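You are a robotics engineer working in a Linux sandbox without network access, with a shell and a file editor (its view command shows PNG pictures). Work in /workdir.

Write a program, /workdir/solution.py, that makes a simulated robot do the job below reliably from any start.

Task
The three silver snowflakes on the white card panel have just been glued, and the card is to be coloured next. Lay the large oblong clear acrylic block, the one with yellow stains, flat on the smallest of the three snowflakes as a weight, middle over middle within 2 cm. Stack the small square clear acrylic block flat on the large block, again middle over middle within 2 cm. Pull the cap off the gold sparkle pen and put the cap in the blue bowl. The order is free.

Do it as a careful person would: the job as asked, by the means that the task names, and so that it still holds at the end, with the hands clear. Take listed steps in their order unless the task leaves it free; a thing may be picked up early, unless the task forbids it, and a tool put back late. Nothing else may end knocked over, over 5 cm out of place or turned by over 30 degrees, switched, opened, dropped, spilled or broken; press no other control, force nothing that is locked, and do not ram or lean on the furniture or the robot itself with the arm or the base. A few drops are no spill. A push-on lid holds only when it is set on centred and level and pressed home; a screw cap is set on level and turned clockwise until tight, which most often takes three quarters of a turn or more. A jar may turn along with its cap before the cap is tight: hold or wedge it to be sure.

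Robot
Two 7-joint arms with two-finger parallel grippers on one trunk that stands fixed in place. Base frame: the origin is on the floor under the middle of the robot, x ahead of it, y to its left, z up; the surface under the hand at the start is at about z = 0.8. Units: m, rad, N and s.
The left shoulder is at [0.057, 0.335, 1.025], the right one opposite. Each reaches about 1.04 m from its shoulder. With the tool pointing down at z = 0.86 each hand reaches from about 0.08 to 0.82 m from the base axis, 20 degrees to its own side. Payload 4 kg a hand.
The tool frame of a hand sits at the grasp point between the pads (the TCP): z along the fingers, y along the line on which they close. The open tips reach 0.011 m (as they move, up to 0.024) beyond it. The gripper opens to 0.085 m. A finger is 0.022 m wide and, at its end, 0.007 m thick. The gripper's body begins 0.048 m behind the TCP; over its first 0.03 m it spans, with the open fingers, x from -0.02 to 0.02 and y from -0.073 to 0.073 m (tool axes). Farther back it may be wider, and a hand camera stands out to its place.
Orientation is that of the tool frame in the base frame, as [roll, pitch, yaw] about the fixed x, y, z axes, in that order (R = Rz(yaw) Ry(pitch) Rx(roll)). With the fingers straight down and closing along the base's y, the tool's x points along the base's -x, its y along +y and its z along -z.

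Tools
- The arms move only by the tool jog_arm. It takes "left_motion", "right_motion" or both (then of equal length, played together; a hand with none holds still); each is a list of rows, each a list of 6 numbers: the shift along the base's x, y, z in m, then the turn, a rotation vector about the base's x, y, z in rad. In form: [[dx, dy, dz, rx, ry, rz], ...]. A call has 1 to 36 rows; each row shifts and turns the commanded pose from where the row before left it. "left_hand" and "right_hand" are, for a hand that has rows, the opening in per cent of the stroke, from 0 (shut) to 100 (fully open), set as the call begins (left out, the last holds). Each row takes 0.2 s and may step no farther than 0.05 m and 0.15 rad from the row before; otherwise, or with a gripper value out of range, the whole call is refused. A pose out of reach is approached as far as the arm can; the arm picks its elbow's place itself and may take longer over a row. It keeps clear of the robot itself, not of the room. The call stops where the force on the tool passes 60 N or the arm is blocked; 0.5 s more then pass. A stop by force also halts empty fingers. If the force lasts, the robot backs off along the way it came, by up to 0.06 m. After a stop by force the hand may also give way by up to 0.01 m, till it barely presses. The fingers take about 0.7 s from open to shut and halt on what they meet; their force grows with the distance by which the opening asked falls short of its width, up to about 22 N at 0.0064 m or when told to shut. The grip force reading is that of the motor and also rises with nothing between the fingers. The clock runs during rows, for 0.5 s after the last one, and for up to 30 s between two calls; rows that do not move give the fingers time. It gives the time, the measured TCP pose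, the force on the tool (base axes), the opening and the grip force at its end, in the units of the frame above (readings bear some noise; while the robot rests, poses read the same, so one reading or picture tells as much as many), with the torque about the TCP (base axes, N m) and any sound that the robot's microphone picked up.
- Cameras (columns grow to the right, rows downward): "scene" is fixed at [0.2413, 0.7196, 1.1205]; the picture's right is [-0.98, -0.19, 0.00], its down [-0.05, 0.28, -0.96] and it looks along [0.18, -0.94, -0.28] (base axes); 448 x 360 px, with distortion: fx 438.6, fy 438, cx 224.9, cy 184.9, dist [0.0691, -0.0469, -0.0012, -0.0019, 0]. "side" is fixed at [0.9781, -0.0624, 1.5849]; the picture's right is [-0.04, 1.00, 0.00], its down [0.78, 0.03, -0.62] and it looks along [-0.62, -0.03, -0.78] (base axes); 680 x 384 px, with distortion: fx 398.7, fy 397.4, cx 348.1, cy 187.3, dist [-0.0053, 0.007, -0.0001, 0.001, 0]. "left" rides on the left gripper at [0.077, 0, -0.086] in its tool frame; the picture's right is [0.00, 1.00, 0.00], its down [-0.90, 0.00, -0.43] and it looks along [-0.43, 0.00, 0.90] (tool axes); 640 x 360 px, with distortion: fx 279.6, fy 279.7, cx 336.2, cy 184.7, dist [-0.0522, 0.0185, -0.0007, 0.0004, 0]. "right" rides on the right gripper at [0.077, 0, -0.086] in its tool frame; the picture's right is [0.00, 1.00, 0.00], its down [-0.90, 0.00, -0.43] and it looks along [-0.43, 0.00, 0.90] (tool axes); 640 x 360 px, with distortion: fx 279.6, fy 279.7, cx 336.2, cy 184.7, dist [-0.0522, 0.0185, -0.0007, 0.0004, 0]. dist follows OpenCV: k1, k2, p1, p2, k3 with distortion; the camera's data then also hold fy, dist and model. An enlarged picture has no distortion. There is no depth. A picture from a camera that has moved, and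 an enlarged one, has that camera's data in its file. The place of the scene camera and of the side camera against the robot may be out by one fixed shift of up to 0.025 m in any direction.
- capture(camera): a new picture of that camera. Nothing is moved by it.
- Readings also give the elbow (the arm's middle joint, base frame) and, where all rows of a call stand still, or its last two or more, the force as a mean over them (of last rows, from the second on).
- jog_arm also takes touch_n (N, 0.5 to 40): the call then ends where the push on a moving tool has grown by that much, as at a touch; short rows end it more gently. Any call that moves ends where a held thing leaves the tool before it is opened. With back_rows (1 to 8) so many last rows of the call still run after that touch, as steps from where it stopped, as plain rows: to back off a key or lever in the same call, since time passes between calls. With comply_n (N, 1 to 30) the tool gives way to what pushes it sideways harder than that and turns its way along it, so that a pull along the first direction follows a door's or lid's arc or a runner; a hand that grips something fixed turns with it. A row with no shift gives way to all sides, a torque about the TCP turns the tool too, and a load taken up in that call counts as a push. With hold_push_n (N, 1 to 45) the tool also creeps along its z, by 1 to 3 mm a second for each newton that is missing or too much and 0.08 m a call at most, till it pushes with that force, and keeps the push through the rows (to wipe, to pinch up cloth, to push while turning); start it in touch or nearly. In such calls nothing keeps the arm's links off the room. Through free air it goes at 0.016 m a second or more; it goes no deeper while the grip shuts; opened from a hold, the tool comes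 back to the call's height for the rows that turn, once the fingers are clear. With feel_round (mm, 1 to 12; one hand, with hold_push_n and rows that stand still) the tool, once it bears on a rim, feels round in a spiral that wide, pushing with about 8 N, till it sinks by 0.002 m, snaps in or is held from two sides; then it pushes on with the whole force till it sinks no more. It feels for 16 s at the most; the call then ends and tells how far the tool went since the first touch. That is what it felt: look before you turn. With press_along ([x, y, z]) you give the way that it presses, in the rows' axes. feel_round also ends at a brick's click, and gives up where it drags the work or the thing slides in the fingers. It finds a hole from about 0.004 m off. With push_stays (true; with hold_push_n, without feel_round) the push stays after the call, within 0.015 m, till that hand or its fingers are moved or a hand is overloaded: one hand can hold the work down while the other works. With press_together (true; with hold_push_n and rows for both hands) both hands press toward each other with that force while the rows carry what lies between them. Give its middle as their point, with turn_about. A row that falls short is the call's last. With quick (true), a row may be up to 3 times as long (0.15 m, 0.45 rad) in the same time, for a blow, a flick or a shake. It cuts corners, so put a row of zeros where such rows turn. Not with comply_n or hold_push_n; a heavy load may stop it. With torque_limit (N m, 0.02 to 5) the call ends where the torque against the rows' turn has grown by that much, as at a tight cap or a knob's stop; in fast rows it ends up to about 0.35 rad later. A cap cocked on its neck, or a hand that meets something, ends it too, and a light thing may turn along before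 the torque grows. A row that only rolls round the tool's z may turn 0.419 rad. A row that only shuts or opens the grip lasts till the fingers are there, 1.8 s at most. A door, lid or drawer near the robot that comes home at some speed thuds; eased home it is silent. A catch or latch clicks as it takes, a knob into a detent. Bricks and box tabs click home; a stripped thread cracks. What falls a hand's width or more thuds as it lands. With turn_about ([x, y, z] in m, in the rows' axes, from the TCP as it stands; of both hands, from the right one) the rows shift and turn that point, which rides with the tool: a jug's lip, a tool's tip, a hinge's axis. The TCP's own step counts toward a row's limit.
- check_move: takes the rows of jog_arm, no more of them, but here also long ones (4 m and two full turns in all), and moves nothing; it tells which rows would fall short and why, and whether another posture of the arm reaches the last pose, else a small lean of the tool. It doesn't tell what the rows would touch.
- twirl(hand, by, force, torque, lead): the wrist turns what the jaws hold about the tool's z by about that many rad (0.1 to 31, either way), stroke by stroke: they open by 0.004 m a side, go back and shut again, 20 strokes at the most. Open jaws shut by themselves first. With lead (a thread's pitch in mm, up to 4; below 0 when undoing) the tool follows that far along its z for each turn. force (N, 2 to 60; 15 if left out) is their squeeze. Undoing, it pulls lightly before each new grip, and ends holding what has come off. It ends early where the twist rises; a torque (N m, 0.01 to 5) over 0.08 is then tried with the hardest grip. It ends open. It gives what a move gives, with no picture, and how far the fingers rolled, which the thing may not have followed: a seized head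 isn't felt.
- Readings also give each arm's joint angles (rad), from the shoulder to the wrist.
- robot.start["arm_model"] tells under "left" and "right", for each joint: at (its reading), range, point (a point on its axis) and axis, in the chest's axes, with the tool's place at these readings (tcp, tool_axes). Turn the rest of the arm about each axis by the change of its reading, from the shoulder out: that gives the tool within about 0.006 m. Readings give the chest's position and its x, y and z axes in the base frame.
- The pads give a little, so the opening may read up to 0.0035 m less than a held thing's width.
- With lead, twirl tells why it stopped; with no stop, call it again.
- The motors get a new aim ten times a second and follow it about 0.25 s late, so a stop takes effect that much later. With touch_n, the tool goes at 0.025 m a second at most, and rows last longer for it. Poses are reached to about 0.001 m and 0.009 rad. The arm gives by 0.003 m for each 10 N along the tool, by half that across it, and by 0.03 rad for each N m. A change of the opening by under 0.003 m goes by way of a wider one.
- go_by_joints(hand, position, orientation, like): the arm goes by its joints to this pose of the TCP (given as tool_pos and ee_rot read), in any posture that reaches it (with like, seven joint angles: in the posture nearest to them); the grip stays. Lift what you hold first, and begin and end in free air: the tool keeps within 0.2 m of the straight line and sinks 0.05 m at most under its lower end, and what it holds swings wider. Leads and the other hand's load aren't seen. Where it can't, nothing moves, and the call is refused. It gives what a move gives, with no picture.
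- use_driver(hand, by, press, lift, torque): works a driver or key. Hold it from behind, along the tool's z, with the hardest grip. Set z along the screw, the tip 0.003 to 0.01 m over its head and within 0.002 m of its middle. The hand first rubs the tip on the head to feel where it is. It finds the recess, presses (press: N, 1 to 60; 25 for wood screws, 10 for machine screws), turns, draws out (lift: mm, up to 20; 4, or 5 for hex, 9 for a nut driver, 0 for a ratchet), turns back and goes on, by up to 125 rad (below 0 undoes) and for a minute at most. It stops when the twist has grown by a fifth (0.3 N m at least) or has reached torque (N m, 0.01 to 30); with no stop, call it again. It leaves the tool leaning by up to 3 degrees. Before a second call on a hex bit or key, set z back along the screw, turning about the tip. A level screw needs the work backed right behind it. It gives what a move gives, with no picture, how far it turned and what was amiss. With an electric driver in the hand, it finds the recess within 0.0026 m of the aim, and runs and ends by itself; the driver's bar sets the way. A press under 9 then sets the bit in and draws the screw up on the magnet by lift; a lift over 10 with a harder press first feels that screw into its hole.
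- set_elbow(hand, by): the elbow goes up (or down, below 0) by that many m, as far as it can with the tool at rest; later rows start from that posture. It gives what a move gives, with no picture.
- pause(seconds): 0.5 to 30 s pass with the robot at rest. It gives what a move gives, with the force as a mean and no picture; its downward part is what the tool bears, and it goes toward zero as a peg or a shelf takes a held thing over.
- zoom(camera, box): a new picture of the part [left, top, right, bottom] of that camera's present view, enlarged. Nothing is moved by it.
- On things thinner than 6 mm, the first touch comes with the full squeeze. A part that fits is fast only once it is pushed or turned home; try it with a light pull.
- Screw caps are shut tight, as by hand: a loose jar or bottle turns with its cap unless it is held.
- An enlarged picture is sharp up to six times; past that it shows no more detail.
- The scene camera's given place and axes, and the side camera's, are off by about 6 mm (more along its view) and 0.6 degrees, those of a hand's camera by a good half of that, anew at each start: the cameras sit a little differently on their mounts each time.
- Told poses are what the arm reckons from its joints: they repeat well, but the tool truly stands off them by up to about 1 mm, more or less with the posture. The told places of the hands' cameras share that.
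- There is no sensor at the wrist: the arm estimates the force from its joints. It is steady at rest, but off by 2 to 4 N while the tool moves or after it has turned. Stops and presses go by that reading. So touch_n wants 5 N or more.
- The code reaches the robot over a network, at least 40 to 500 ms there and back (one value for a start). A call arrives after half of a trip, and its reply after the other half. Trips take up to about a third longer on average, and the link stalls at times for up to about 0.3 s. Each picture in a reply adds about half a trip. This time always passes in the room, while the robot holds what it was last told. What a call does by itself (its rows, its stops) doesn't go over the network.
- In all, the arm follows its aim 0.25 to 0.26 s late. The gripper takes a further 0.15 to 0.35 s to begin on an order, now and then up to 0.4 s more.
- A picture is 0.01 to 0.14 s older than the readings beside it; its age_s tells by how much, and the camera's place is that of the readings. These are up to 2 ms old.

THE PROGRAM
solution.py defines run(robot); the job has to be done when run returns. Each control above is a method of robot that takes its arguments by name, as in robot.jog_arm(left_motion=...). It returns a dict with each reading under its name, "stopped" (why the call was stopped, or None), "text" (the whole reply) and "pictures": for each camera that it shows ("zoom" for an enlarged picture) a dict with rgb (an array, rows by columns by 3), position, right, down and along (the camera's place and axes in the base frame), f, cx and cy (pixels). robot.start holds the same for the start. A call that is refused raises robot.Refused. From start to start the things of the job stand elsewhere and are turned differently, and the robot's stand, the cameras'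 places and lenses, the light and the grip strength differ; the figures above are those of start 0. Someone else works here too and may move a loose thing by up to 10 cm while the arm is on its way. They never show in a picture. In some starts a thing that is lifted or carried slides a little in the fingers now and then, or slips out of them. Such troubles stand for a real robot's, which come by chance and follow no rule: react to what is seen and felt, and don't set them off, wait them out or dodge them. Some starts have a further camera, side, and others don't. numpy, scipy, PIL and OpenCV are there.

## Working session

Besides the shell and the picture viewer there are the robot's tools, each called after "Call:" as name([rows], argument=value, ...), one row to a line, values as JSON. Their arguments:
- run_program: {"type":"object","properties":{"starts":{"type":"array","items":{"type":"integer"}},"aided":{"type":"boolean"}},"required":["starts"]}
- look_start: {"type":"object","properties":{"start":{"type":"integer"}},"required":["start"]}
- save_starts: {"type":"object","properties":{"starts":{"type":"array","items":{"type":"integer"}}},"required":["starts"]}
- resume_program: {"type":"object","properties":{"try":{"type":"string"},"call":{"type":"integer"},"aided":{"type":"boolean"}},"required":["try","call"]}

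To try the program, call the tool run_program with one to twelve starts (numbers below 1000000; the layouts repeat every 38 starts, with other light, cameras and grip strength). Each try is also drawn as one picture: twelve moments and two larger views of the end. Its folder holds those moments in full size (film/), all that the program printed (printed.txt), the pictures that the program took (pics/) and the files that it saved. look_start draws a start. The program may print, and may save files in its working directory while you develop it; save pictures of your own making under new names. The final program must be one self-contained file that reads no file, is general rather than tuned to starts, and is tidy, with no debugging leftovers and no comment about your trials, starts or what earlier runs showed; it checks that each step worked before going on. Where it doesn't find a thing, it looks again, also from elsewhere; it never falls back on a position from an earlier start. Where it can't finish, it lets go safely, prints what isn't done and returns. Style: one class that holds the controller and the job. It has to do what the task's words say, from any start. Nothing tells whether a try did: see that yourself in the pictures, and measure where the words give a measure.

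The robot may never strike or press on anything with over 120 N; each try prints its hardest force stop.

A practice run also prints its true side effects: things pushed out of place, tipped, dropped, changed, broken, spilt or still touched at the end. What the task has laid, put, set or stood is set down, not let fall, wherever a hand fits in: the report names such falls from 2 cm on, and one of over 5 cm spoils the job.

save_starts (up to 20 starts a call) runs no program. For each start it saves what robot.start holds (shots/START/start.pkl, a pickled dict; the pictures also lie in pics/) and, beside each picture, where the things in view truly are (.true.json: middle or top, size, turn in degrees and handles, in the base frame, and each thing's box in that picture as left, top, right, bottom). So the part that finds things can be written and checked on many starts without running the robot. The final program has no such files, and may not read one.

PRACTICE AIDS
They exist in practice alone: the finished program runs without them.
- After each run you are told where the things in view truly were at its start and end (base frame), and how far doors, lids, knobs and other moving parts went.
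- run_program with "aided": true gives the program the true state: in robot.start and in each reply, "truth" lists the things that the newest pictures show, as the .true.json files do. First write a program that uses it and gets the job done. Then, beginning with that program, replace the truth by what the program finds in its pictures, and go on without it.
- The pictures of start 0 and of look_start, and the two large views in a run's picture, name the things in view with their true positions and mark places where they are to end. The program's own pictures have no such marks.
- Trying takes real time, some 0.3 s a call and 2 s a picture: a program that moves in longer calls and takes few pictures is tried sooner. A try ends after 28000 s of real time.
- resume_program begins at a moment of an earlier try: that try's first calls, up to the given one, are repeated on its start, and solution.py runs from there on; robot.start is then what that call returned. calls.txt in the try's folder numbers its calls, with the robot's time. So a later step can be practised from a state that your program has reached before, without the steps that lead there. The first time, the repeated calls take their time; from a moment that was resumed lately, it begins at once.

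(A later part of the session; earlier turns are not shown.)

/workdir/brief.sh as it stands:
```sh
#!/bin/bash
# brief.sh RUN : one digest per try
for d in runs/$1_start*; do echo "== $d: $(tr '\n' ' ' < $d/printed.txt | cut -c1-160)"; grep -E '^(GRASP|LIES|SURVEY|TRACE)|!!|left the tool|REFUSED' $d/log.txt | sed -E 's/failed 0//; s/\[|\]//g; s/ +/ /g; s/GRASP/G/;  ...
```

Call:
run_program(starts=[3,4,5,8,9,10,11,16], aided=true)

```text
start 3: the program ran to its end; ended at 390 s after 194 calls; force stops 0; side effects: none; picture: runs/010_start3/film.png
truly, at the start (base frame, m): large acrylic block middle [0.359, -0.077, 0.806], turned -90.0 degrees; small silver snowflake middle [0.719, -0.017, 0.804], turned -67.0 degrees; small acrylic block middle [0.451, 0.032, 0.805], turned 97.0 degrees; gold sparkle pen middle [0.456, -0.116, 0.806], turned -90.0 degrees; blue sorting bowl middle [0.421, -0.306, 0.821], turned -32.0 degrees; teal sparkle pen middle [0.577, -0.415, 0.806], turned 92.0 degrees; gold pen cap middle [0.456, -0.06, 0.806], turned -90.0 degrees; silver sparkle pen middle [0.614, -0.418, 0.806], turned 95.0 degrees; teal pen cap middle [0.579, -0.47, 0.806], turned 92.0 degrees; wax picker middle [0.685, -0.397, 0.804], turned -3.0 degrees; silver pen cap middle [0.619, -0.474, 0.806], turned 95.0 degrees; medium silver snowflake middle [0.677, -0.048, 0.804], turned -88.0 degrees; fine-tip glue bottle middle [0.456, 0.3, 0.812], turned -90.0 degrees; glue nozzle middle [0.495, 0.3, 0.812], turned -90.0 degrees; large silver snowflake middle [0.734, -0.084, 0.804], turned -33.0 degrees; white card panel middle [0.718, -0.055, 0.804], turned -129.0 degrees
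truly, at the end (base frame, m): large acrylic block middle [0.72, -0.017, 0.81], turned -60.0 degrees; small silver snowflake middle [0.719, -0.017, 0.804], turned -67.0 degrees; small acrylic block middle [0.72, -0.015, 0.821], turned 79.0 degrees; gold sparkle pen middle [0.452, -0.119, 0.806], turned 1.0 degrees; blue sorting bowl middle [0.421, -0.306, 0.821], turned -32.0 degrees; gold pen cap middle [0.42, -0.307, 0.813], turned 68.0 degrees; fine-tip glue bottle middle [0.456, 0.3, 0.812], turned -90.0 degrees; glue nozzle middle [0.495, 0.3, 0.812], turned -90.0 degrees; teal pen cap middle [0.579, -0.47, 0.806], turned 92.0 degrees; teal sparkle pen middle [0.577, -0.415, 0.806], turned 92.0 degrees; silver sparkle pen middle [0.614, -0.418, 0.806], turned 95.0 degrees; silver pen cap middle [0.619, -0.474, 0.806], turned 95.0 degrees; medium snowflake die middle [0.595, -0.575, 0.8], turned -90.0 degrees; white background card middle [0.62, 0.35, 0.8], turned -94.0 degrees; red stopper pin middle [0.648, -0.295, 0.802], turned -165.0 degrees; wax picker middle [0.685, -0.397, 0.804], turned -3.0 degrees
truly, parts that move: die press crank turns from 0 (shut) to 1440 (open) degrees: 0 at the start, 0 to 0 on the way, 0 at the end
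Done.
calls 194 views 51 surveys 1 t 389.6

start 4: the program ran to its end; ended at 255 s after 118 calls; force stops 0; side effects: none; picture: runs/010_start4/film.png
truly, at the start (base frame, m): large acrylic block middle [0.377, -0.19, 0.806], turned -90.0 degrees; small silver snowflake middle [0.769, -0.067, 0.804], turned -67.0 degrees; small acrylic block middle [0.402, 0.179, 0.805], turned 142.0 degrees; gold sparkle pen middle [0.506, -0.166, 0.806], turned -90.0 degrees; blue sorting bowl middle [0.48, -0.46, 0.821], turned 49.0 degrees; fine-tip glue bottle middle [0.506, 0.25, 0.812], turned -90.0 degrees; glue nozzle middle [0.545, 0.25, 0.812], turned -90.0 degrees; gold pen cap middle [0.506, -0.11, 0.806], turned -90.0 degrees; teal sparkle pen middle [0.627, -0.465, 0.806], turned 92.0 degrees; silver sparkle pen middle [0.664, -0.468, 0.806], turned 95.0 degrees; white background card middle [0.67, 0.3, 0.8], turned -94.0 degrees; teal pen cap middle [0.629, -0.52, 0.806], turned 92.0 degrees; silver pen cap middle [0.669, -0.524, 0.806], turned 95.0 degrees; wax picker middle [0.735, -0.447, 0.804], turned -3.0 degrees; cream note card middle [0.755, 0.175, 0.8], turned -87.0 degrees; medium silver snowflake middle [0.727, -0.098, 0.804], turned -88.0 degrees
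truly, at the end (base frame, m): large acrylic block middle [0.772, -0.067, 0.81], turned -30.0 degrees; small silver snowflake middle [0.769, -0.067, 0.804], turned -67.0 degrees; small acrylic block middle [0.773, -0.067, 0.821], turned 141.0 degrees; gold sparkle pen middle [0.506, -0.166, 0.806], turned -90.0 degrees; blue sorting bowl middle [0.48, -0.46, 0.821], turned 49.0 degrees; gold pen cap middle [0.48, -0.459, 0.813], turned -177.0 degrees; fine-tip glue bottle middle [0.506, 0.25, 0.812], turned -90.0 degrees; art brush middle [0.615, 0.52, 0.805], turned -88.0 degrees; teal sparkle pen middle [0.627, -0.465, 0.806], turned 92.0 degrees; glue nozzle middle [0.545, 0.25, 0.812], turned -90.0 degrees; teal pen cap middle [0.629, -0.52, 0.806], turned 92.0 degrees; silver sparkle pen middle [0.664, -0.468, 0.806], turned 95.0 degrees; silver pen cap middle [0.669, -0.524, 0.806], turned 95.0 degrees; medium snowflake die middle [0.645, -0.625, 0.8], turned -90.0 degrees; white background card middle [0.67, 0.3, 0.8], turned -94.0 degrees; red stopper pin middle [0.698, -0.345, 0.802], turned -165.0 degrees
Done.
calls 118 views 32 surveys 1 t 254.7

start 5: the program ran to its end; ended at 272 s after 118 calls; force stops 0; side effects: none; picture: runs/010_start5/film.png
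truly, at the start (base frame, m): large acrylic block middle [0.404, -0.145, 0.806], turned -90.0 degrees; small silver snowflake middle [0.769, -0.067, 0.804], turned -67.0 degrees; small acrylic block middle [0.416, 0.127, 0.805], turned 111.0 degrees; gold sparkle pen middle [0.506, -0.166, 0.806], turned -90.0 degrees; blue sorting bowl middle [0.54, -0.471, 0.821], turned 106.0 degrees; gold pen cap middle [0.506, -0.11, 0.806], turned -90.0 degrees; fine-tip glue bottle middle [0.506, 0.25, 0.812], turned -90.0 degrees; glue nozzle middle [0.545, 0.25, 0.812], turned -90.0 degrees; teal sparkle pen middle [0.627, -0.465, 0.806], turned 92.0 degrees; medium silver snowflake middle [0.727, -0.098, 0.804], turned -88.0 degrees; silver sparkle pen middle [0.664, -0.468, 0.806], turned 95.0 degrees; white card panel middle [0.768, -0.105, 0.804], turned -129.0 degrees; grid paper pad middle [0.774, -0.111, 0.802], turned -90.0 degrees; large silver snowflake middle [0.784, -0.134, 0.804], turned -33.0 degrees; wax picker middle [0.735, -0.447, 0.804], turned -3.0 degrees; teal pen cap middle [0.629, -0.52, 0.806], turned 92.0 degrees
truly, at the end (base frame, m): large acrylic block middle [0.769, -0.065, 0.81], turned -30.0 degrees; small silver snowflake middle [0.769, -0.067, 0.804], turned -67.0 degrees; small acrylic block middle [0.769, -0.063, 0.821], turned 95.0 degrees; gold sparkle pen middle [0.506, -0.166, 0.806], turned -90.0 degrees; blue sorting bowl middle [0.54, -0.471, 0.821], turned 106.0 degrees; gold pen cap middle [0.54, -0.471, 0.813], turned 169.0 degrees; fine-tip glue bottle middle [0.506, 0.25, 0.812], turned -90.0 degrees; teal sparkle pen middle [0.627, -0.465, 0.806], turned 92.0 degrees; glue nozzle middle [0.545, 0.25, 0.812], turned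 -90.0 degrees; teal pen cap middle [0.629, -0.52, 0.806], turned 92.0 degrees; silver sparkle pen middle [0.664, -0.468, 0.806], turned 95.0 degrees; silver pen cap middle [0.669, -0.524, 0.806], turned 95.0 degrees; medium snowflake die middle [0.645, -0.625, 0.8], turned -90.0 degrees; white background card middle [0.67, 0.3, 0.8], turned -94.0 degrees; red stopper pin middle [0.698, -0.345, 0.802], turned -165.0 degrees; wax picker middle [0.735, -0.447, 0.804], turned -3.0 degrees
truly, parts that move: die press crank turns from 0 (shut) to 1440 (open) degrees: 0 at the start, 0 to 0 on the way, 0 at the end
Done.
calls 118 views 32 surveys 1 t 272.3

start 8: the program ran to its end; ended at 336 s after 130 calls; force stops 0; side effects: none; picture: runs/010_start8/film.png
truly, at the start (base frame, m): large acrylic block middle [0.335, 0.113, 0.806], turned -90.0 degrees; small silver snowflake middle [0.669, -0.017, 0.804], turned -67.0 degrees; small acrylic block middle [0.468, 0.193, 0.805], turned -114.0 degrees; gold sparkle pen middle [0.406, -0.116, 0.806], turned -90.0 degrees; blue sorting bowl middle [0.412, -0.33, 0.821], turned 66.0 degrees; glue nozzle middle [0.445, 0.3, 0.812], turned -90.0 degrees; fine-tip glue bottle middle [0.406, 0.3, 0.812], turned -90.0 degrees; medium silver snowflake middle [0.627, -0.048, 0.804], turned -88.0 degrees; gold pen cap middle [0.406, -0.06, 0.806], turned -90.0 degrees; white card panel middle [0.668, -0.055, 0.804], turned -129.0 degrees; large silver snowflake middle [0.684, -0.084, 0.804], turned -33.0 degrees; grid paper pad middle [0.674, -0.061, 0.802], turned -90.0 degrees; white background card middle [0.57, 0.35, 0.8], turned -94.0 degrees; ink blending tool middle [0.675, 0.335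, 0.832], turned -90.0 degrees; cream note card middle [0.655, 0.225, 0.8], turned -87.0 degrees; teal sparkle pen middle [0.527, -0.415, 0.806], turned 92.0 degrees
truly, at the end (base frame, m): large acrylic block middle [0.671, -0.016, 0.81], turned -92.0 degrees; small silver snowflake middle [0.669, -0.017, 0.804], turned -67.0 degrees; small acrylic block middle [0.674, -0.016, 0.821], turned -113.0 degrees; gold sparkle pen middle [0.408, -0.115, 0.806], turned -91.0 degrees; blue sorting bowl middle [0.412, -0.33, 0.821], turned 66.0 degrees; gold pen cap middle [0.413, -0.329, 0.813], turned -22.0 degrees; fine-tip glue bottle middle [0.406, 0.3, 0.812], turned -90.0 degrees; glue nozzle middle [0.445, 0.3, 0.812], turned -90.0 degrees; teal pen cap middle [0.529, -0.47, 0.806], turned 92.0 degrees; teal sparkle pen middle [0.527, -0.415, 0.806], turned 92.0 degrees; art brush middle [0.515, 0.57, 0.805], turned -88.0 degrees; silver sparkle pen middle [0.564, -0.418, 0.806], turned 95.0 degrees; silver pen cap middle [0.569, -0.474, 0.806], turned 95.0 degrees; medium snowflake die middle [0.545, -0.575, 0.8], turned -90.0 degrees; white background card middle [0.57, 0.35, 0.8], turned -94.0 degrees; wax picker middle [0.635, -0.397, 0.804], turned -3.0 degrees
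Done.
calls 130 views 35 surveys 1 t 335.9

start 9: the program ran to its end; ended at 291 s after 117 calls; force stops 0; side effects: none; picture: runs/010_start9/film.png
truly, at the start (base frame, m): large acrylic block middle [0.408, 0.165, 0.806], turned -90.0 degrees; small silver snowflake middle [0.669, -0.017, 0.804], turned -67.0 degrees; small acrylic block middle [0.308, 0.177, 0.805], turned -157.0 degrees; gold sparkle pen middle [0.406, -0.116, 0.806], turned -90.0 degrees; blue sorting bowl middle [0.339, -0.588, 0.821], turned -107.0 degrees; glue nozzle middle [0.445, 0.3, 0.812], turned -90.0 degrees; gold pen cap middle [0.406, -0.06, 0.806], turned -90.0 degrees; fine-tip glue bottle middle [0.406, 0.3, 0.812], turned -90.0 degrees; white background card middle [0.57, 0.35, 0.8], turned -94.0 degrees; ink blending tool middle [0.675, 0.335, 0.832], turned -90.0 degrees; cream note card middle [0.655, 0.225, 0.8], turned -87.0 degrees; medium silver snowflake middle [0.627, -0.048, 0.804], turned -88.0 degrees; white card panel middle [0.668, -0.055, 0.804], turned -129.0 degrees; grid paper pad middle [0.674, -0.061, 0.802], turned -90.0 degrees; large silver snowflake middle [0.684, -0.084, 0.804], turned -33.0 degrees; noel stamp middle [0.735, 0.32, 0.813], turned -100.0 degrees
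truly, at the end (base frame, m): large acrylic block middle [0.671, -0.02, 0.81], turned -120.0 degrees; small silver snowflake middle [0.669, -0.017, 0.804], turned -67.0 degrees; small acrylic block middle [0.669, -0.023, 0.821], turned 174.0 degrees; gold sparkle pen middle [0.407, -0.116, 0.806], turned -91.0 degrees; blue sorting bowl middle [0.339, -0.588, 0.821], turned -107.0 degrees; gold pen cap middle [0.337, -0.591, 0.813], turned -107.0 degrees; fine-tip glue bottle middle [0.406, 0.3, 0.812], turned -90.0 degrees; glue nozzle middle [0.445, 0.3, 0.812], turned -90.0 degrees; teal pen cap middle [0.529, -0.47, 0.806], turned 92.0 degrees; teal sparkle pen middle [0.527, -0.415, 0.806], turned 92.0 degrees; art brush middle [0.515, 0.57, 0.805], turned -88.0 degrees; silver sparkle pen middle [0.564, -0.418, 0.806], turned 95.0 degrees; silver pen cap middle [0.569, -0.474, 0.806], turned 95.0 degrees; medium snowflake die middle [0.545, -0.575, 0.8], turned -90.0 degrees; white background card middle [0.57, 0.35, 0.8], turned -94.0 degrees; wax picker middle [0.635, -0.397, 0.804], turned -3.0 degrees
truly, parts that move: die press crank turns from 0 (shut) to 1440 (open) degrees: 0 at the start, 0 to 0 on the way, 0 at the end
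Done.
calls 117 views 32 surveys 1 t 290.6

start 10: the program ran to its end; ended at 258 s after 119 calls; force stops 0; side effects: none; picture: runs/010_start10/film.png
truly, at the start (base frame, m): large acrylic block middle [0.361, -0.143, 0.806], turned -90.0 degrees; small silver snowflake middle [0.719, -0.017, 0.804], turned -67.0 degrees; small acrylic block middle [0.366, 0.218, 0.805], turned -5.0 degrees; gold sparkle pen middle [0.456, -0.116, 0.806], turned -90.0 degrees; blue sorting bowl middle [0.42, -0.559, 0.821], turned -139.0 degrees; gold pen cap middle [0.456, -0.06, 0.806], turned -90.0 degrees; fine-tip glue bottle middle [0.455, 0.3, 0.812], turned -90.0 degrees; glue nozzle middle [0.495, 0.3, 0.812], turned -90.0 degrees; teal sparkle pen middle [0.577, -0.414, 0.806], turned 92.0 degrees; white background card middle [0.62, 0.35, 0.8], turned -94.0 degrees; medium silver snowflake middle [0.677, -0.047, 0.804], turned -88.0 degrees; cream note card middle [0.705, 0.225, 0.8], turned -87.0 degrees; silver sparkle pen middle [0.614, -0.418, 0.806], turned 95.0 degrees; white card panel middle [0.718, -0.055, 0.804], turned -129.0 degrees; grid paper pad middle [0.724, -0.061, 0.802], turned -90.0 degrees; large silver snowflake middle [0.734, -0.084, 0.804], turned -33.0 degrees
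truly, at the end (base frame, m): large acrylic block middle [0.72, -0.016, 0.81], turned -60.0 degrees; small silver snowflake middle [0.719, -0.017, 0.804], turned -67.0 degrees; small acrylic block middle [0.721, -0.018, 0.821], turned -21.0 degrees; gold sparkle pen middle [0.457, -0.115, 0.806], turned -90.0 degrees; blue sorting bowl middle [0.42, -0.559, 0.821], turned -139.0 degrees; gold pen cap middle [0.421, -0.557, 0.813], turned -137.0 degrees; fine-tip glue bottle middle [0.455, 0.3, 0.812], turned -90.0 degrees; glue nozzle middle [0.495, 0.3, 0.812], turned -90.0 degrees; teal pen cap middle [0.579, -0.47, 0.806], turned 92.0 degrees; teal sparkle pen middle [0.577, -0.414, 0.806], turned 92.0 degrees; art brush middle [0.565, 0.57, 0.805], turned -88.0 degrees; silver sparkle pen middle [0.614, -0.418, 0.806], turned 95.0 degrees; silver pen cap middle [0.619, -0.474, 0.806], turned 95.0 degrees; medium snowflake die middle [0.595, -0.575, 0.8], turned -90.0 degrees; white background card middle [0.62, 0.35, 0.8], turned -94.0 degrees; red stopper pin middle [0.648, -0.295, 0.802], turned -165.0 degrees
truly, parts that move: die press crank turns from 0 (shut) to 1440 (open) degrees: 0 at the start, 0 to 0 on the way, 0 at the end
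Done.
calls 119 views 32 surveys 1 t 257.7

start 11: the program ran to its end; ended at 282 s after 130 calls; force stops 0; side effects: none; picture: runs/010_start11/film.png
truly, at the start (base frame, m): large acrylic block middle [0.422, 0.188, 0.806], turned -90.0 degrees; small silver snowflake middle [0.669, -0.017, 0.804], turned -67.0 degrees; small acrylic block middle [0.377, 0.089, 0.805], turned 6.0 degrees; gold sparkle pen middle [0.406, -0.116, 0.806], turned -90.0 degrees; blue sorting bowl middle [0.429, -0.508, 0.821], turned 155.0 degrees; glue nozzle middle [0.445, 0.3, 0.812], turned -90.0 degrees; fine-tip glue bottle middle [0.406, 0.3, 0.812], turned -90.0 degrees; white background card middle [0.57, 0.35, 0.8], turned -94.0 degrees; gold pen cap middle [0.406, -0.06, 0.806], turned -90.0 degrees; cream note card middle [0.655, 0.225, 0.8], turned -87.0 degrees; ink blending tool middle [0.675, 0.335, 0.832], turned -90.0 degrees; noel stamp middle [0.735, 0.32, 0.813], turned -100.0 degrees; blue ink pad lid middle [0.755, 0.225, 0.812], turned -95.0 degrees; medium silver snowflake middle [0.627, -0.048, 0.804], turned -88.0 degrees; blue ink pad middle [0.755, 0.225, 0.807], turned -95.0 degrees; white card panel middle [0.668, -0.055, 0.804], turned -129.0 degrees
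truly, at the end (base frame, m): large acrylic block middle [0.67, -0.019, 0.81], turned -120.0 degrees; small silver snowflake middle [0.669, -0.017, 0.804], turned -67.0 degrees; small acrylic block middle [0.67, -0.017, 0.821], turned 8.0 degrees; gold sparkle pen middle [0.405, -0.116, 0.806], turned -89.0 degrees; blue sorting bowl middle [0.429, -0.508, 0.821], turned 155.0 degrees; gold pen cap middle [0.43, -0.508, 0.813], turned -161.0 degrees; fine-tip glue bottle middle [0.406, 0.3, 0.812], turned -90.0 degrees; teal pen cap middle [0.529, -0.47, 0.806], turned 92.0 degrees; glue nozzle middle [0.445, 0.3, 0.812], turned -90.0 degrees; teal sparkle pen middle [0.527, -0.415, 0.806], turned 92.0 degrees; art brush middle [0.515, 0.57, 0.805], turned -88.0 degrees; silver sparkle pen middle [0.564, -0.418, 0.806], turned 95.0 degrees; silver pen cap middle [0.569, -0.474, 0.806], turned 95.0 degrees; medium snowflake die middle [0.545, -0.575, 0.8], turned -90.0 degrees; white background card middle [0.57, 0.35, 0.8], turned -94.0 degrees; wax picker middle [0.635, -0.397, 0.804], turned -3.0 degrees
Done.
calls 130 views 35 surveys 1 t 282.1

start 16: the program ran to its end; ended at 321 s after 143 calls; force stops 0; side effects: none; picture: runs/010_start16/film.png
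truly, at the start (base frame, m): large acrylic block middle [0.355, -0.192, 0.806], turned -90.0 degrees; small silver snowflake middle [0.719, -0.017, 0.804], turned -67.0 degrees; small acrylic block middle [0.359, 0.237, 0.805], turned -162.0 degrees; gold sparkle pen middle [0.456, -0.116, 0.806], turned -90.0 degrees; blue sorting bowl middle [0.402, -0.532, 0.821], turned -96.0 degrees; gold pen cap middle [0.456, -0.06, 0.806], turned -90.0 degrees; glue nozzle middle [0.495, 0.3, 0.812], turned -90.0 degrees; fine-tip glue bottle middle [0.455, 0.3, 0.812], turned -90.0 degrees; teal sparkle pen middle [0.577, -0.414, 0.806], turned 92.0 degrees; medium silver snowflake middle [0.677, -0.047, 0.804], turned -88.0 degrees; silver sparkle pen middle [0.614, -0.418, 0.806], turned 95.0 degrees; cream note card middle [0.705, 0.225, 0.8], turned -87.0 degrees; white background card middle [0.62, 0.35, 0.8], turned -94.0 degrees; large silver snowflake middle [0.734, -0.084, 0.804], turned -33.0 degrees; white card panel middle [0.718, -0.055, 0.804], turned -129.0 degrees; grid paper pad middle [0.724, -0.061, 0.802], turned -90.0 degrees
truly, at the end (base frame, m): large acrylic block middle [0.72, -0.014, 0.81], turned -63.0 degrees; small silver snowflake middle [0.719, -0.017, 0.804], turned -67.0 degrees; small acrylic block middle [0.719, -0.013, 0.821], turned 178.0 degrees; gold sparkle pen middle [0.455, -0.115, 0.806], turned -90.0 degrees; blue sorting bowl middle [0.402, -0.532, 0.821], turned -96.0 degrees; gold pen cap middle [0.403, -0.531, 0.813], turned -108.0 degrees; fine-tip glue bottle middle [0.455, 0.3, 0.812], turned -90.0 degrees; glue nozzle middle [0.495, 0.3, 0.812], turned -90.0 degrees; teal pen cap middle [0.579, -0.47, 0.806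], turned 92.0 degrees; teal sparkle pen middle [0.577, -0.414, 0.806], turned 92.0 degrees; art brush middle [0.565, 0.57, 0.805], turned -88.0 degrees; silver sparkle pen middle [0.614, -0.418, 0.806], turned 95.0 degrees; silver pen cap middle [0.619, -0.474, 0.806], turned 95.0 degrees; medium snowflake die middle [0.595, -0.575, 0.8], turned -90.0 degrees; white background card middle [0.62, 0.35, 0.8], turned -94.0 degrees; red stopper pin middle [0.648, -0.295, 0.802], turned -165.0 degrees
truly, parts that move: die press crank turns from 0 (shut) to 1440 (open) degrees: 0 at the start, 0 to 0 on the way, 0 at the end
Done.
calls 143 views 36 surveys 1 t 320.5
```

```bash
cd /workdir && ./brief.sh 010; sed -n '/LIES small large True/,/LIES cap bowl/p' runs/010_start3/log.txt | grep -v r0.34 | cut -c1-230 | sed 's/ q \[[^]]*\]//; s/ F \[/ [/' | head -75
```

```text
== runs/010_start10: Done. calls 119 views 32 surveys 1 t 257.7 
SURVEY|L large flake False|G large left 270. 300. |L large flake True|L small large False|G small right 84. 69. |T0.83|L small large True|L cap bowl False|G cap right 90. 45. |L cap bowl True|L large flake True|T0.79|L small large True|
== runs/010_start11: Done. calls 130 views 35 surveys 1 t 282.1 
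SURVEY|L large flake False|G large right 90. 60. |G large left 270. 270. failed 1|G large right 90. 60. failed 1|L large flake True|L small large False|G small right 7. 7. |T0.92|L small large True|L cap bowl False|G cap right 90. 60. |L cap bowl True|L large flake True|T0.91|L small large True|
== runs/010_start16: Done. calls 143 views 36 surveys 1 t 320.5 
SURVEY|L large flake False|G large left 270. 300. |G large left 270. 300. |G large left 267. 297. |L large flake True|L small large False|G small right 13. -2. |T0.85|L small large True|L cap bowl False|G cap right 90. 60. |L cap bowl True|L large flake True|T0.84|L small large True|
== runs/010_start3: Done. calls 194 views 51 surveys 1 t 389.6 
SURVEY|L large flake False|G large left 270. 300. |L large flake True|L small large False|G small right 9. 9. |G small right 98. 68. failed 1|G small right 98. 68. failed 1|SLIP@60|L small large False|G small right 72. 57. |G small left 350. 350. |T0.92|L small large True|L cap bowl False|G cap left 270. 270. |G cap left 270. 270. |G cap left 18. -12. |SLIP@154|L cap bowl False|G cap left 4. -26. |G cap left 338. 338. |L cap bowl True|L large flake True|T0.93|L small large True|
== runs/010_start4: Done. calls 118 views 32 surveys 1 t 254.7 
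SURVEY|L large flake False|G large left 270. 330. |L large flake True|L small large False|G small right 51. 51. |T0.75|L small large True|L cap bowl False|G cap right 90. 45. |L cap bowl True|L large flake True|T0.75|L small large True|
== runs/010_start5: Done. calls 118 views 32 surveys 1 t 272.3 
SURVEY|L large flake False|G large left 270. 330. |L large flake True|L small large False|G small right 20. 4. |T0.90|L small large True|L cap bowl False|G cap right 90. 45. |L cap bowl True|L large flake True|T0.89|L small large True|
== runs/010_start8: Done. calls 130 views 35 surveys 1 t 335.9 
SURVEY|L large flake False|G large right 90. 90. |G large right 90. 90. failed 1|G large left 268. 268. failed 1|L large flake True|L small large False|G small right 66. 66. |T0.82|L small large True|L cap bowl False|G cap left 269. 269. |L cap bowl True|L large flake True|T0.80|L small large True|
== runs/010_start9: Done. calls 117 views 32 surveys 1 t 290.6 
SURVEY|L large flake False|G large right 90. 60. |L large flake True|L small large False|G small right 22. -7. |T0.85|L small large True|L cap bowl False|G cap right 89. 74. |L cap bowl True|L large flake True|T0.80|L small large True|
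LIES small large True
  98 t214.4 go_ left [0.3801, 0.45, 1.0598] [-0.5, 0.0, -1.3] w 0.0848 0.0  
  99 t218.8 go_ right [0.4587, -0.173, 0.9498] [0.1, 0.5, 0.8] w 0.0853 0.0  
FIND pen v28 r0.13 score 0.82 [ 0.4578 -0.131 ] 90 err [1.8 2. ] 0.3s
GOLD 0.54
  101 t220.9 jog right [0.4573, -0.1674, 0.8938] [1.0, -0.8, 2.3] w 0.0452 0.0  
  102 t223.3 jog right [0.4582, -0.1682, 0.8586] [0.0, 0.4, -2.2] w 0.0452 0.1  
FIND pen v29 r0.03 score 0.82 [ 0.4578 -0.1315] 89 err [2.1 1.5] 0.2s
  104 t225.3 jog right [0.4586, -0.1684, 0.8586] [0.5, 0.3, -1.7] w 0.0272 0.1  
  105 t227.5 jog right [0.4582, -0.1678, 0.8293] [-0.1, 0.3, -0.7] w 0.0272 0.0  
  106 t229.3 jog right [0.4582, -0.1675, 0.8295] [-0.5, 0.4, 0.2] w 0.0112 25.0  
  107 t233.1 go_ left [0.4563, 0.098, 0.9502] [-0.7, 0.9, -1.2] w 0.0848 0.0  
  108 t234.8 jog left [0.4574, 0.0093, 0.8894] [-1.4, 0.4, 0.3] w 0.0275 0.1  
  109 t235.8 jog left [0.4581, -0.0516, 0.8592] [-1.7, 1.5, -0.4] w 0.0275 0.1  
  110 t237.9 jog left [0.4572, -0.0519, 0.8288] [0.7, -0.4, 1.1] w 0.0275 0.0  
  111 t239.9 jog left [0.4571, -0.0519, 0.8288] [0.5, -0.4, 1.1] w 0.0112 25.1  
      truth gold pen cap [0.456, -0.06, 0.806] -68.0 -> [0.456, 0.001, 0.806] -34.0 90
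  112 t243.6 jog left [0.457, 0.009, 0.8288] [1.1, -3.1, 0.3] w 0.0112 25.0  {'heard': 'pop'}
  113 t245.4 jog left [0.4573, 0.0089, 0.8288] [1.0, -2.4, 0.1] w 0.0272 0.0  
  114 t246.8 jog left [0.4568, 0.0092, 0.8696] [0.7, -1.4, -1.7] w 0.0272 0.1  
  115 t248.1 jog left [0.4567, 0.0988, 0.9503] [0.6, -1.6, -1.1] w 0.0853 0.1  
  116 t252.0 go_ left [0.3798, 0.45, 1.0603] [2.0, -0.8, -0.5] w 0.0853 0.0  
  117 t253.9 jog right [0.4581, -0.1676, 0.8293] [-0.9, 0.1, -0.6] w 0.0275 0.0  
  118 t255.7 jog right [0.4568, -0.1678, 0.8899] [-0.3, 0.2, -0.6] w 0.0275 0.0  
  119 t257.2 jog right [0.4578, -0.168, 0.9503] [0.2, 1.3, -0.8] w 0.0848 0.1  
  120 t258.0 go_ right [0.4581, -0.1709, 0.9494] [0.6, 0.5, -0.7] w 0.0848 0.0  
FIND pen v30 r0.13 score 0.82 [ 0.4583 -0.1315] 90 err [1.3 1.5] 0.3s
GOLD 0.05
  122 t263.8 go_ right [0.38, -0.451, 1.0606] [-2.0, -1.2, 2.5] w 0.0848 0.1  
  123 t268.7 go_ left [0.4046, -0.2723, 0.95] [0.5, -1.1, -0.3] w 0.0853 0.0  
FIND bowl v31 r0.13 score 0.76 [ 0.423  -0.3071] 0 err [ 2.  -1.1] 0.0s
LIES cap bowl False
LIES small large True
  194 t389.6 go_ left [0.3798, 0.4507, 1.0599] [-0.2, 0.8, -1.5] w 0.0853 0.1  
```

```bash
cd /workdir && sed -n '/LIES cap bowl False/,/LIES cap bowl True/p' runs/010_start3/log.txt | grep -v r0.34 | cut -c1-200 | sed 's/ q \[[^]]*\]//; s/ F \[/ [/' | head -70
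```

```text
LIES cap bowl False
  clutter cap 90 0.0
  clutter cap 270 0.0
GRASP cap left [270. 270.] failed 0
  125 t274.8 go_ left [0.457, 0.0458, 0.9496] [0.4, -2.1, -1.2] w 0.0853 0.1  
FIND cap v32 r0.13 score 0.75 [ 0.458 -0.001] 90 err [ 1. -2.] 0.4s
  128 t277.2 jog left [0.4572, 0.0024, 0.8945] [1.3, -1.2, 0.2] w 0.0452 0.1  
  129 t279.5 jog left [0.4584, 0.0026, 0.859] [-0.7, 0.8, 0.0] w 0.0452 0.1  
FIND cap v33 r0.03 score 0.80 [0.4586 0.    ] 92 err [ 1.6 -1. ] 0.1s
  131 t281.5 jog left [0.4585, 0.0022, 0.8591] [-0.7, 1.0, 0.0] w 0.0272 0.0  
  132 t283.6 jog left [0.4585, 0.0023, 0.8283] [1.0, -1.7, 0.0] w 0.0272 0.0  
  133 t285.6 jog left [0.4585, 0.0023, 0.8287] [0.9, -1.8, 0.4] w 0.0112 24.6  
      truth gold pen cap [0.458, 0.001, 0.806] 1.0 -> [0.45, -0.04, 0.806] -71.0 90
  134 t287.0 jog left [0.4585, 0.002, 0.8764] [0.5, -0.6, -0.9] w 0.004 1.3  
  135 t288.7 jog left [0.4588, 0.0026, 0.876] [0.5, -0.4, -0.4] w 0.0267 0.1  
  136 t289.7 jog left [0.4586, 0.0023, 0.8899] [0.1, 0.5, -0.7] w 0.0267 0.2  
  137 t291.2 jog left [0.4585, 0.0021, 0.9501] [-0.2, -0.9, 0.1] w 0.0853 0.0  
  clutter cap 90 0.004
  clutter cap 270 0.004
GRASP cap left [270. 270.] failed 0
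  138 t292.3 go_ left [0.4579, 0.0388, 0.9507] [-0.3, -2.8, -0.8] w 0.0853 0.1  
FIND cap v34 r0.13 score 0.70 [ 0.4517 -0.0421] 18 err [ 0.7 -2.1] 0.3s
  clutter cap 18 0.062
  clutter cap 198 0.062
GRASP cap left [ 18. -12.] failed 0
  140 t303.5 go_ left [0.4136, -0.0546, 0.9502] [0.8, -0.9, -0.1] w 0.0853 0.1  
FIND cap v35 r0.13 score 0.62 [ 0.4542 -0.0402] 18 err [ 3.2 -0.2] 0.4s
  142 t305.6 go_ left [0.3956, 0.0027, 0.9502] [1.2, -2.6, -0.3] w 0.0853 0.0  
FIND cap v36 r0.13 score 0.60 [ 0.4536 -0.0403] 24 err [ 2.6 -0.3] 0.4s
  144 t308.8 go_ left [0.4413, -0.1083, 0.9501] [0.7, 0.2, -0.2] w 0.0853 0.1  
FIND cap v37 r0.13 score 0.71 [ 0.455 -0.041] 22 err [ 4. -1.] 0.2s
  147 t310.8 jog left [0.4526, -0.042, 0.8944] [0.4, -1.6, 0.7] w 0.0452 0.0  
  148 t313.1 jog left [0.4513, -0.0422, 0.8589] [0.9, 0.8, 0.2] w 0.0452 0.0  
FIND cap v38 r0.03 score 0.75 [ 0.4534 -0.0394] 20 err [2.4 0.6] 0.1s
  150 t315.1 jog left [0.4513, -0.042, 0.8586] [0.7, 0.8, 0.2] w 0.0272 0.1  
      truth gold sparkle pen [0.455, -0.116, 0.806] 1.0 -> [0.452, -0.116, 0.806] 1.0 90
  151 t317.2 jog left [0.4508, -0.0429, 0.8291] [-0.1, 0.3, -0.4] w 0.0272 0.0  
  152 t319.0 jog left [0.4508, -0.0429, 0.8293] [-0.2, 0.3, -0.2] w 0.0112 25.1  
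      truth gold pen cap [0.452, -0.042, 0.806] -69.0 -> [0.452, -0.042, 0.852] -69.0 90
  153 t320.4 jog left [0.451, -0.0423, 0.8756] [0.0, 0.4, -2.8] w 0.0112 25.1  
      truth gold pen cap [0.452, -0.042, 0.852] -69.0 -> [0.493, -0.094, 0.806] 68.0 90
  154 t322.6 jog left [0.3994, -0.1745, 0.8764] [-1.0, 0.5, -1.3] w 0.0 19.1 stopped in row 9 (left hand): the held thing left the tool; the commanded pose is
  155 t323.4 jog left [0.401, -0.1735, 0.8762] [0.2, 0.2, -1.1] w 0.0 18.9  
  156 t325.2 jog left [0.401, -0.1735, 0.8762] [0.0, 0.4, -1.1] w 0.0267 0.1  
  157 t326.1 jog left [0.4009, -0.1732, 0.8894] [-0.6, 0.3, -2.2] w 0.0267 0.1  
  158 t327.7 jog left [0.4008, -0.1735, 0.9505] [-0.9, 0.0, -2.9] w 0.0853 0.0  
  159 t332.8 go_ left [0.4033, -0.2722, 0.9499] [-1.6, 0.7, -1.4] w 0.0853 0.1  
FIND bowl v39 r0.13 score 0.77 [ 0.423  -0.3071] 0 err [ 2.  -1.1] 0.0s
LIES cap bowl False
  clutter cap 4 0.0
  clutter cap 184 0.0
GRASP cap left [  4. -26.] failed 0
  161 t338.8 go_ left [0.3648, -0.1757, 0.9497] [0.4, 0.0, -1.8] w 0.0853 0.0  
FIND cap v40 r0.13 score 0.82 [ 0.4958 -0.0963] 158 err [ 2.8 -2.3] 0.8s
  clutter cap 158 0.0
  clutter cap 338 0.0
GRASP cap left [338. 338.] failed 0
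  163 t342.6 go_ left [0.4586, -0.0814, 0.9505] [0.0, -1.1, -1.8] w 0.0853 0.1  
FIND cap v41 r0.13 score 0.76 [ 0.4955 -0.0957] 158 err [ 2.5 -1.7] 0.4s
  166 t345.0 jog left [0.492, -0.0939, 0.8933] [0.8, 1.3, -1.4] w 0.0452 0.0  
  167 t347.6 jog left [0.4923, -0.094, 0.8595] [-0.7, -1.6, 1.5] w 0.0452 0.1  
FIND cap v42 r0.03 score 0.75 [ 0.4949 -0.0944] 158 err [ 1.9 -0.4] 0.2s
  169 t349.6 jog left [0.4924, -0.094, 0.8596] [-0.6, -1.8, 2.0] w 0.0272 0.1  
  170 t351.7 jog left [0.4922, -0.0944, 0.8289] [-0.1, 0.7, -1.4] w 0.0272 0.0  
  171 t353.7 jog left [0.4922, -0.0943, 0.8289] [0.1, 0.8, -1.3] w 0.0112 24.6  
      truth gold pen cap [0.493, -0.095, 0.806] 68.0 -> [0.493, -0.095, 0.853] 68.0 89
  172 t355.0 jog left [0.4924, -0.0943, 0.8764] [-1.3, 1.0, -2.1] w 0.0112 24.7  
      truth gold pen cap [0.493, -0.095, 0.853] 68.0 -> [0.358, -0.28, 0.852] 68.0 89
  173 t358.0 jog left [0.3578, -0.28, 0.8758] [0.3, 0.5, -1.6] w 0.0112 25.0  
FIND bowl v43 r0.13 score 0.74 [ 0.4245 -0.3071] 0 err [ 3.5 -1.1] 0.0s
```

```bash
cd /workdir && python3 -c "
from PIL import Image
im=Image.open('runs/010_start3/film.png'); print(im.size); im.crop((640,600,1280,1000)).save('pics/m.png')"
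```

```text
(1280, 1000)
```

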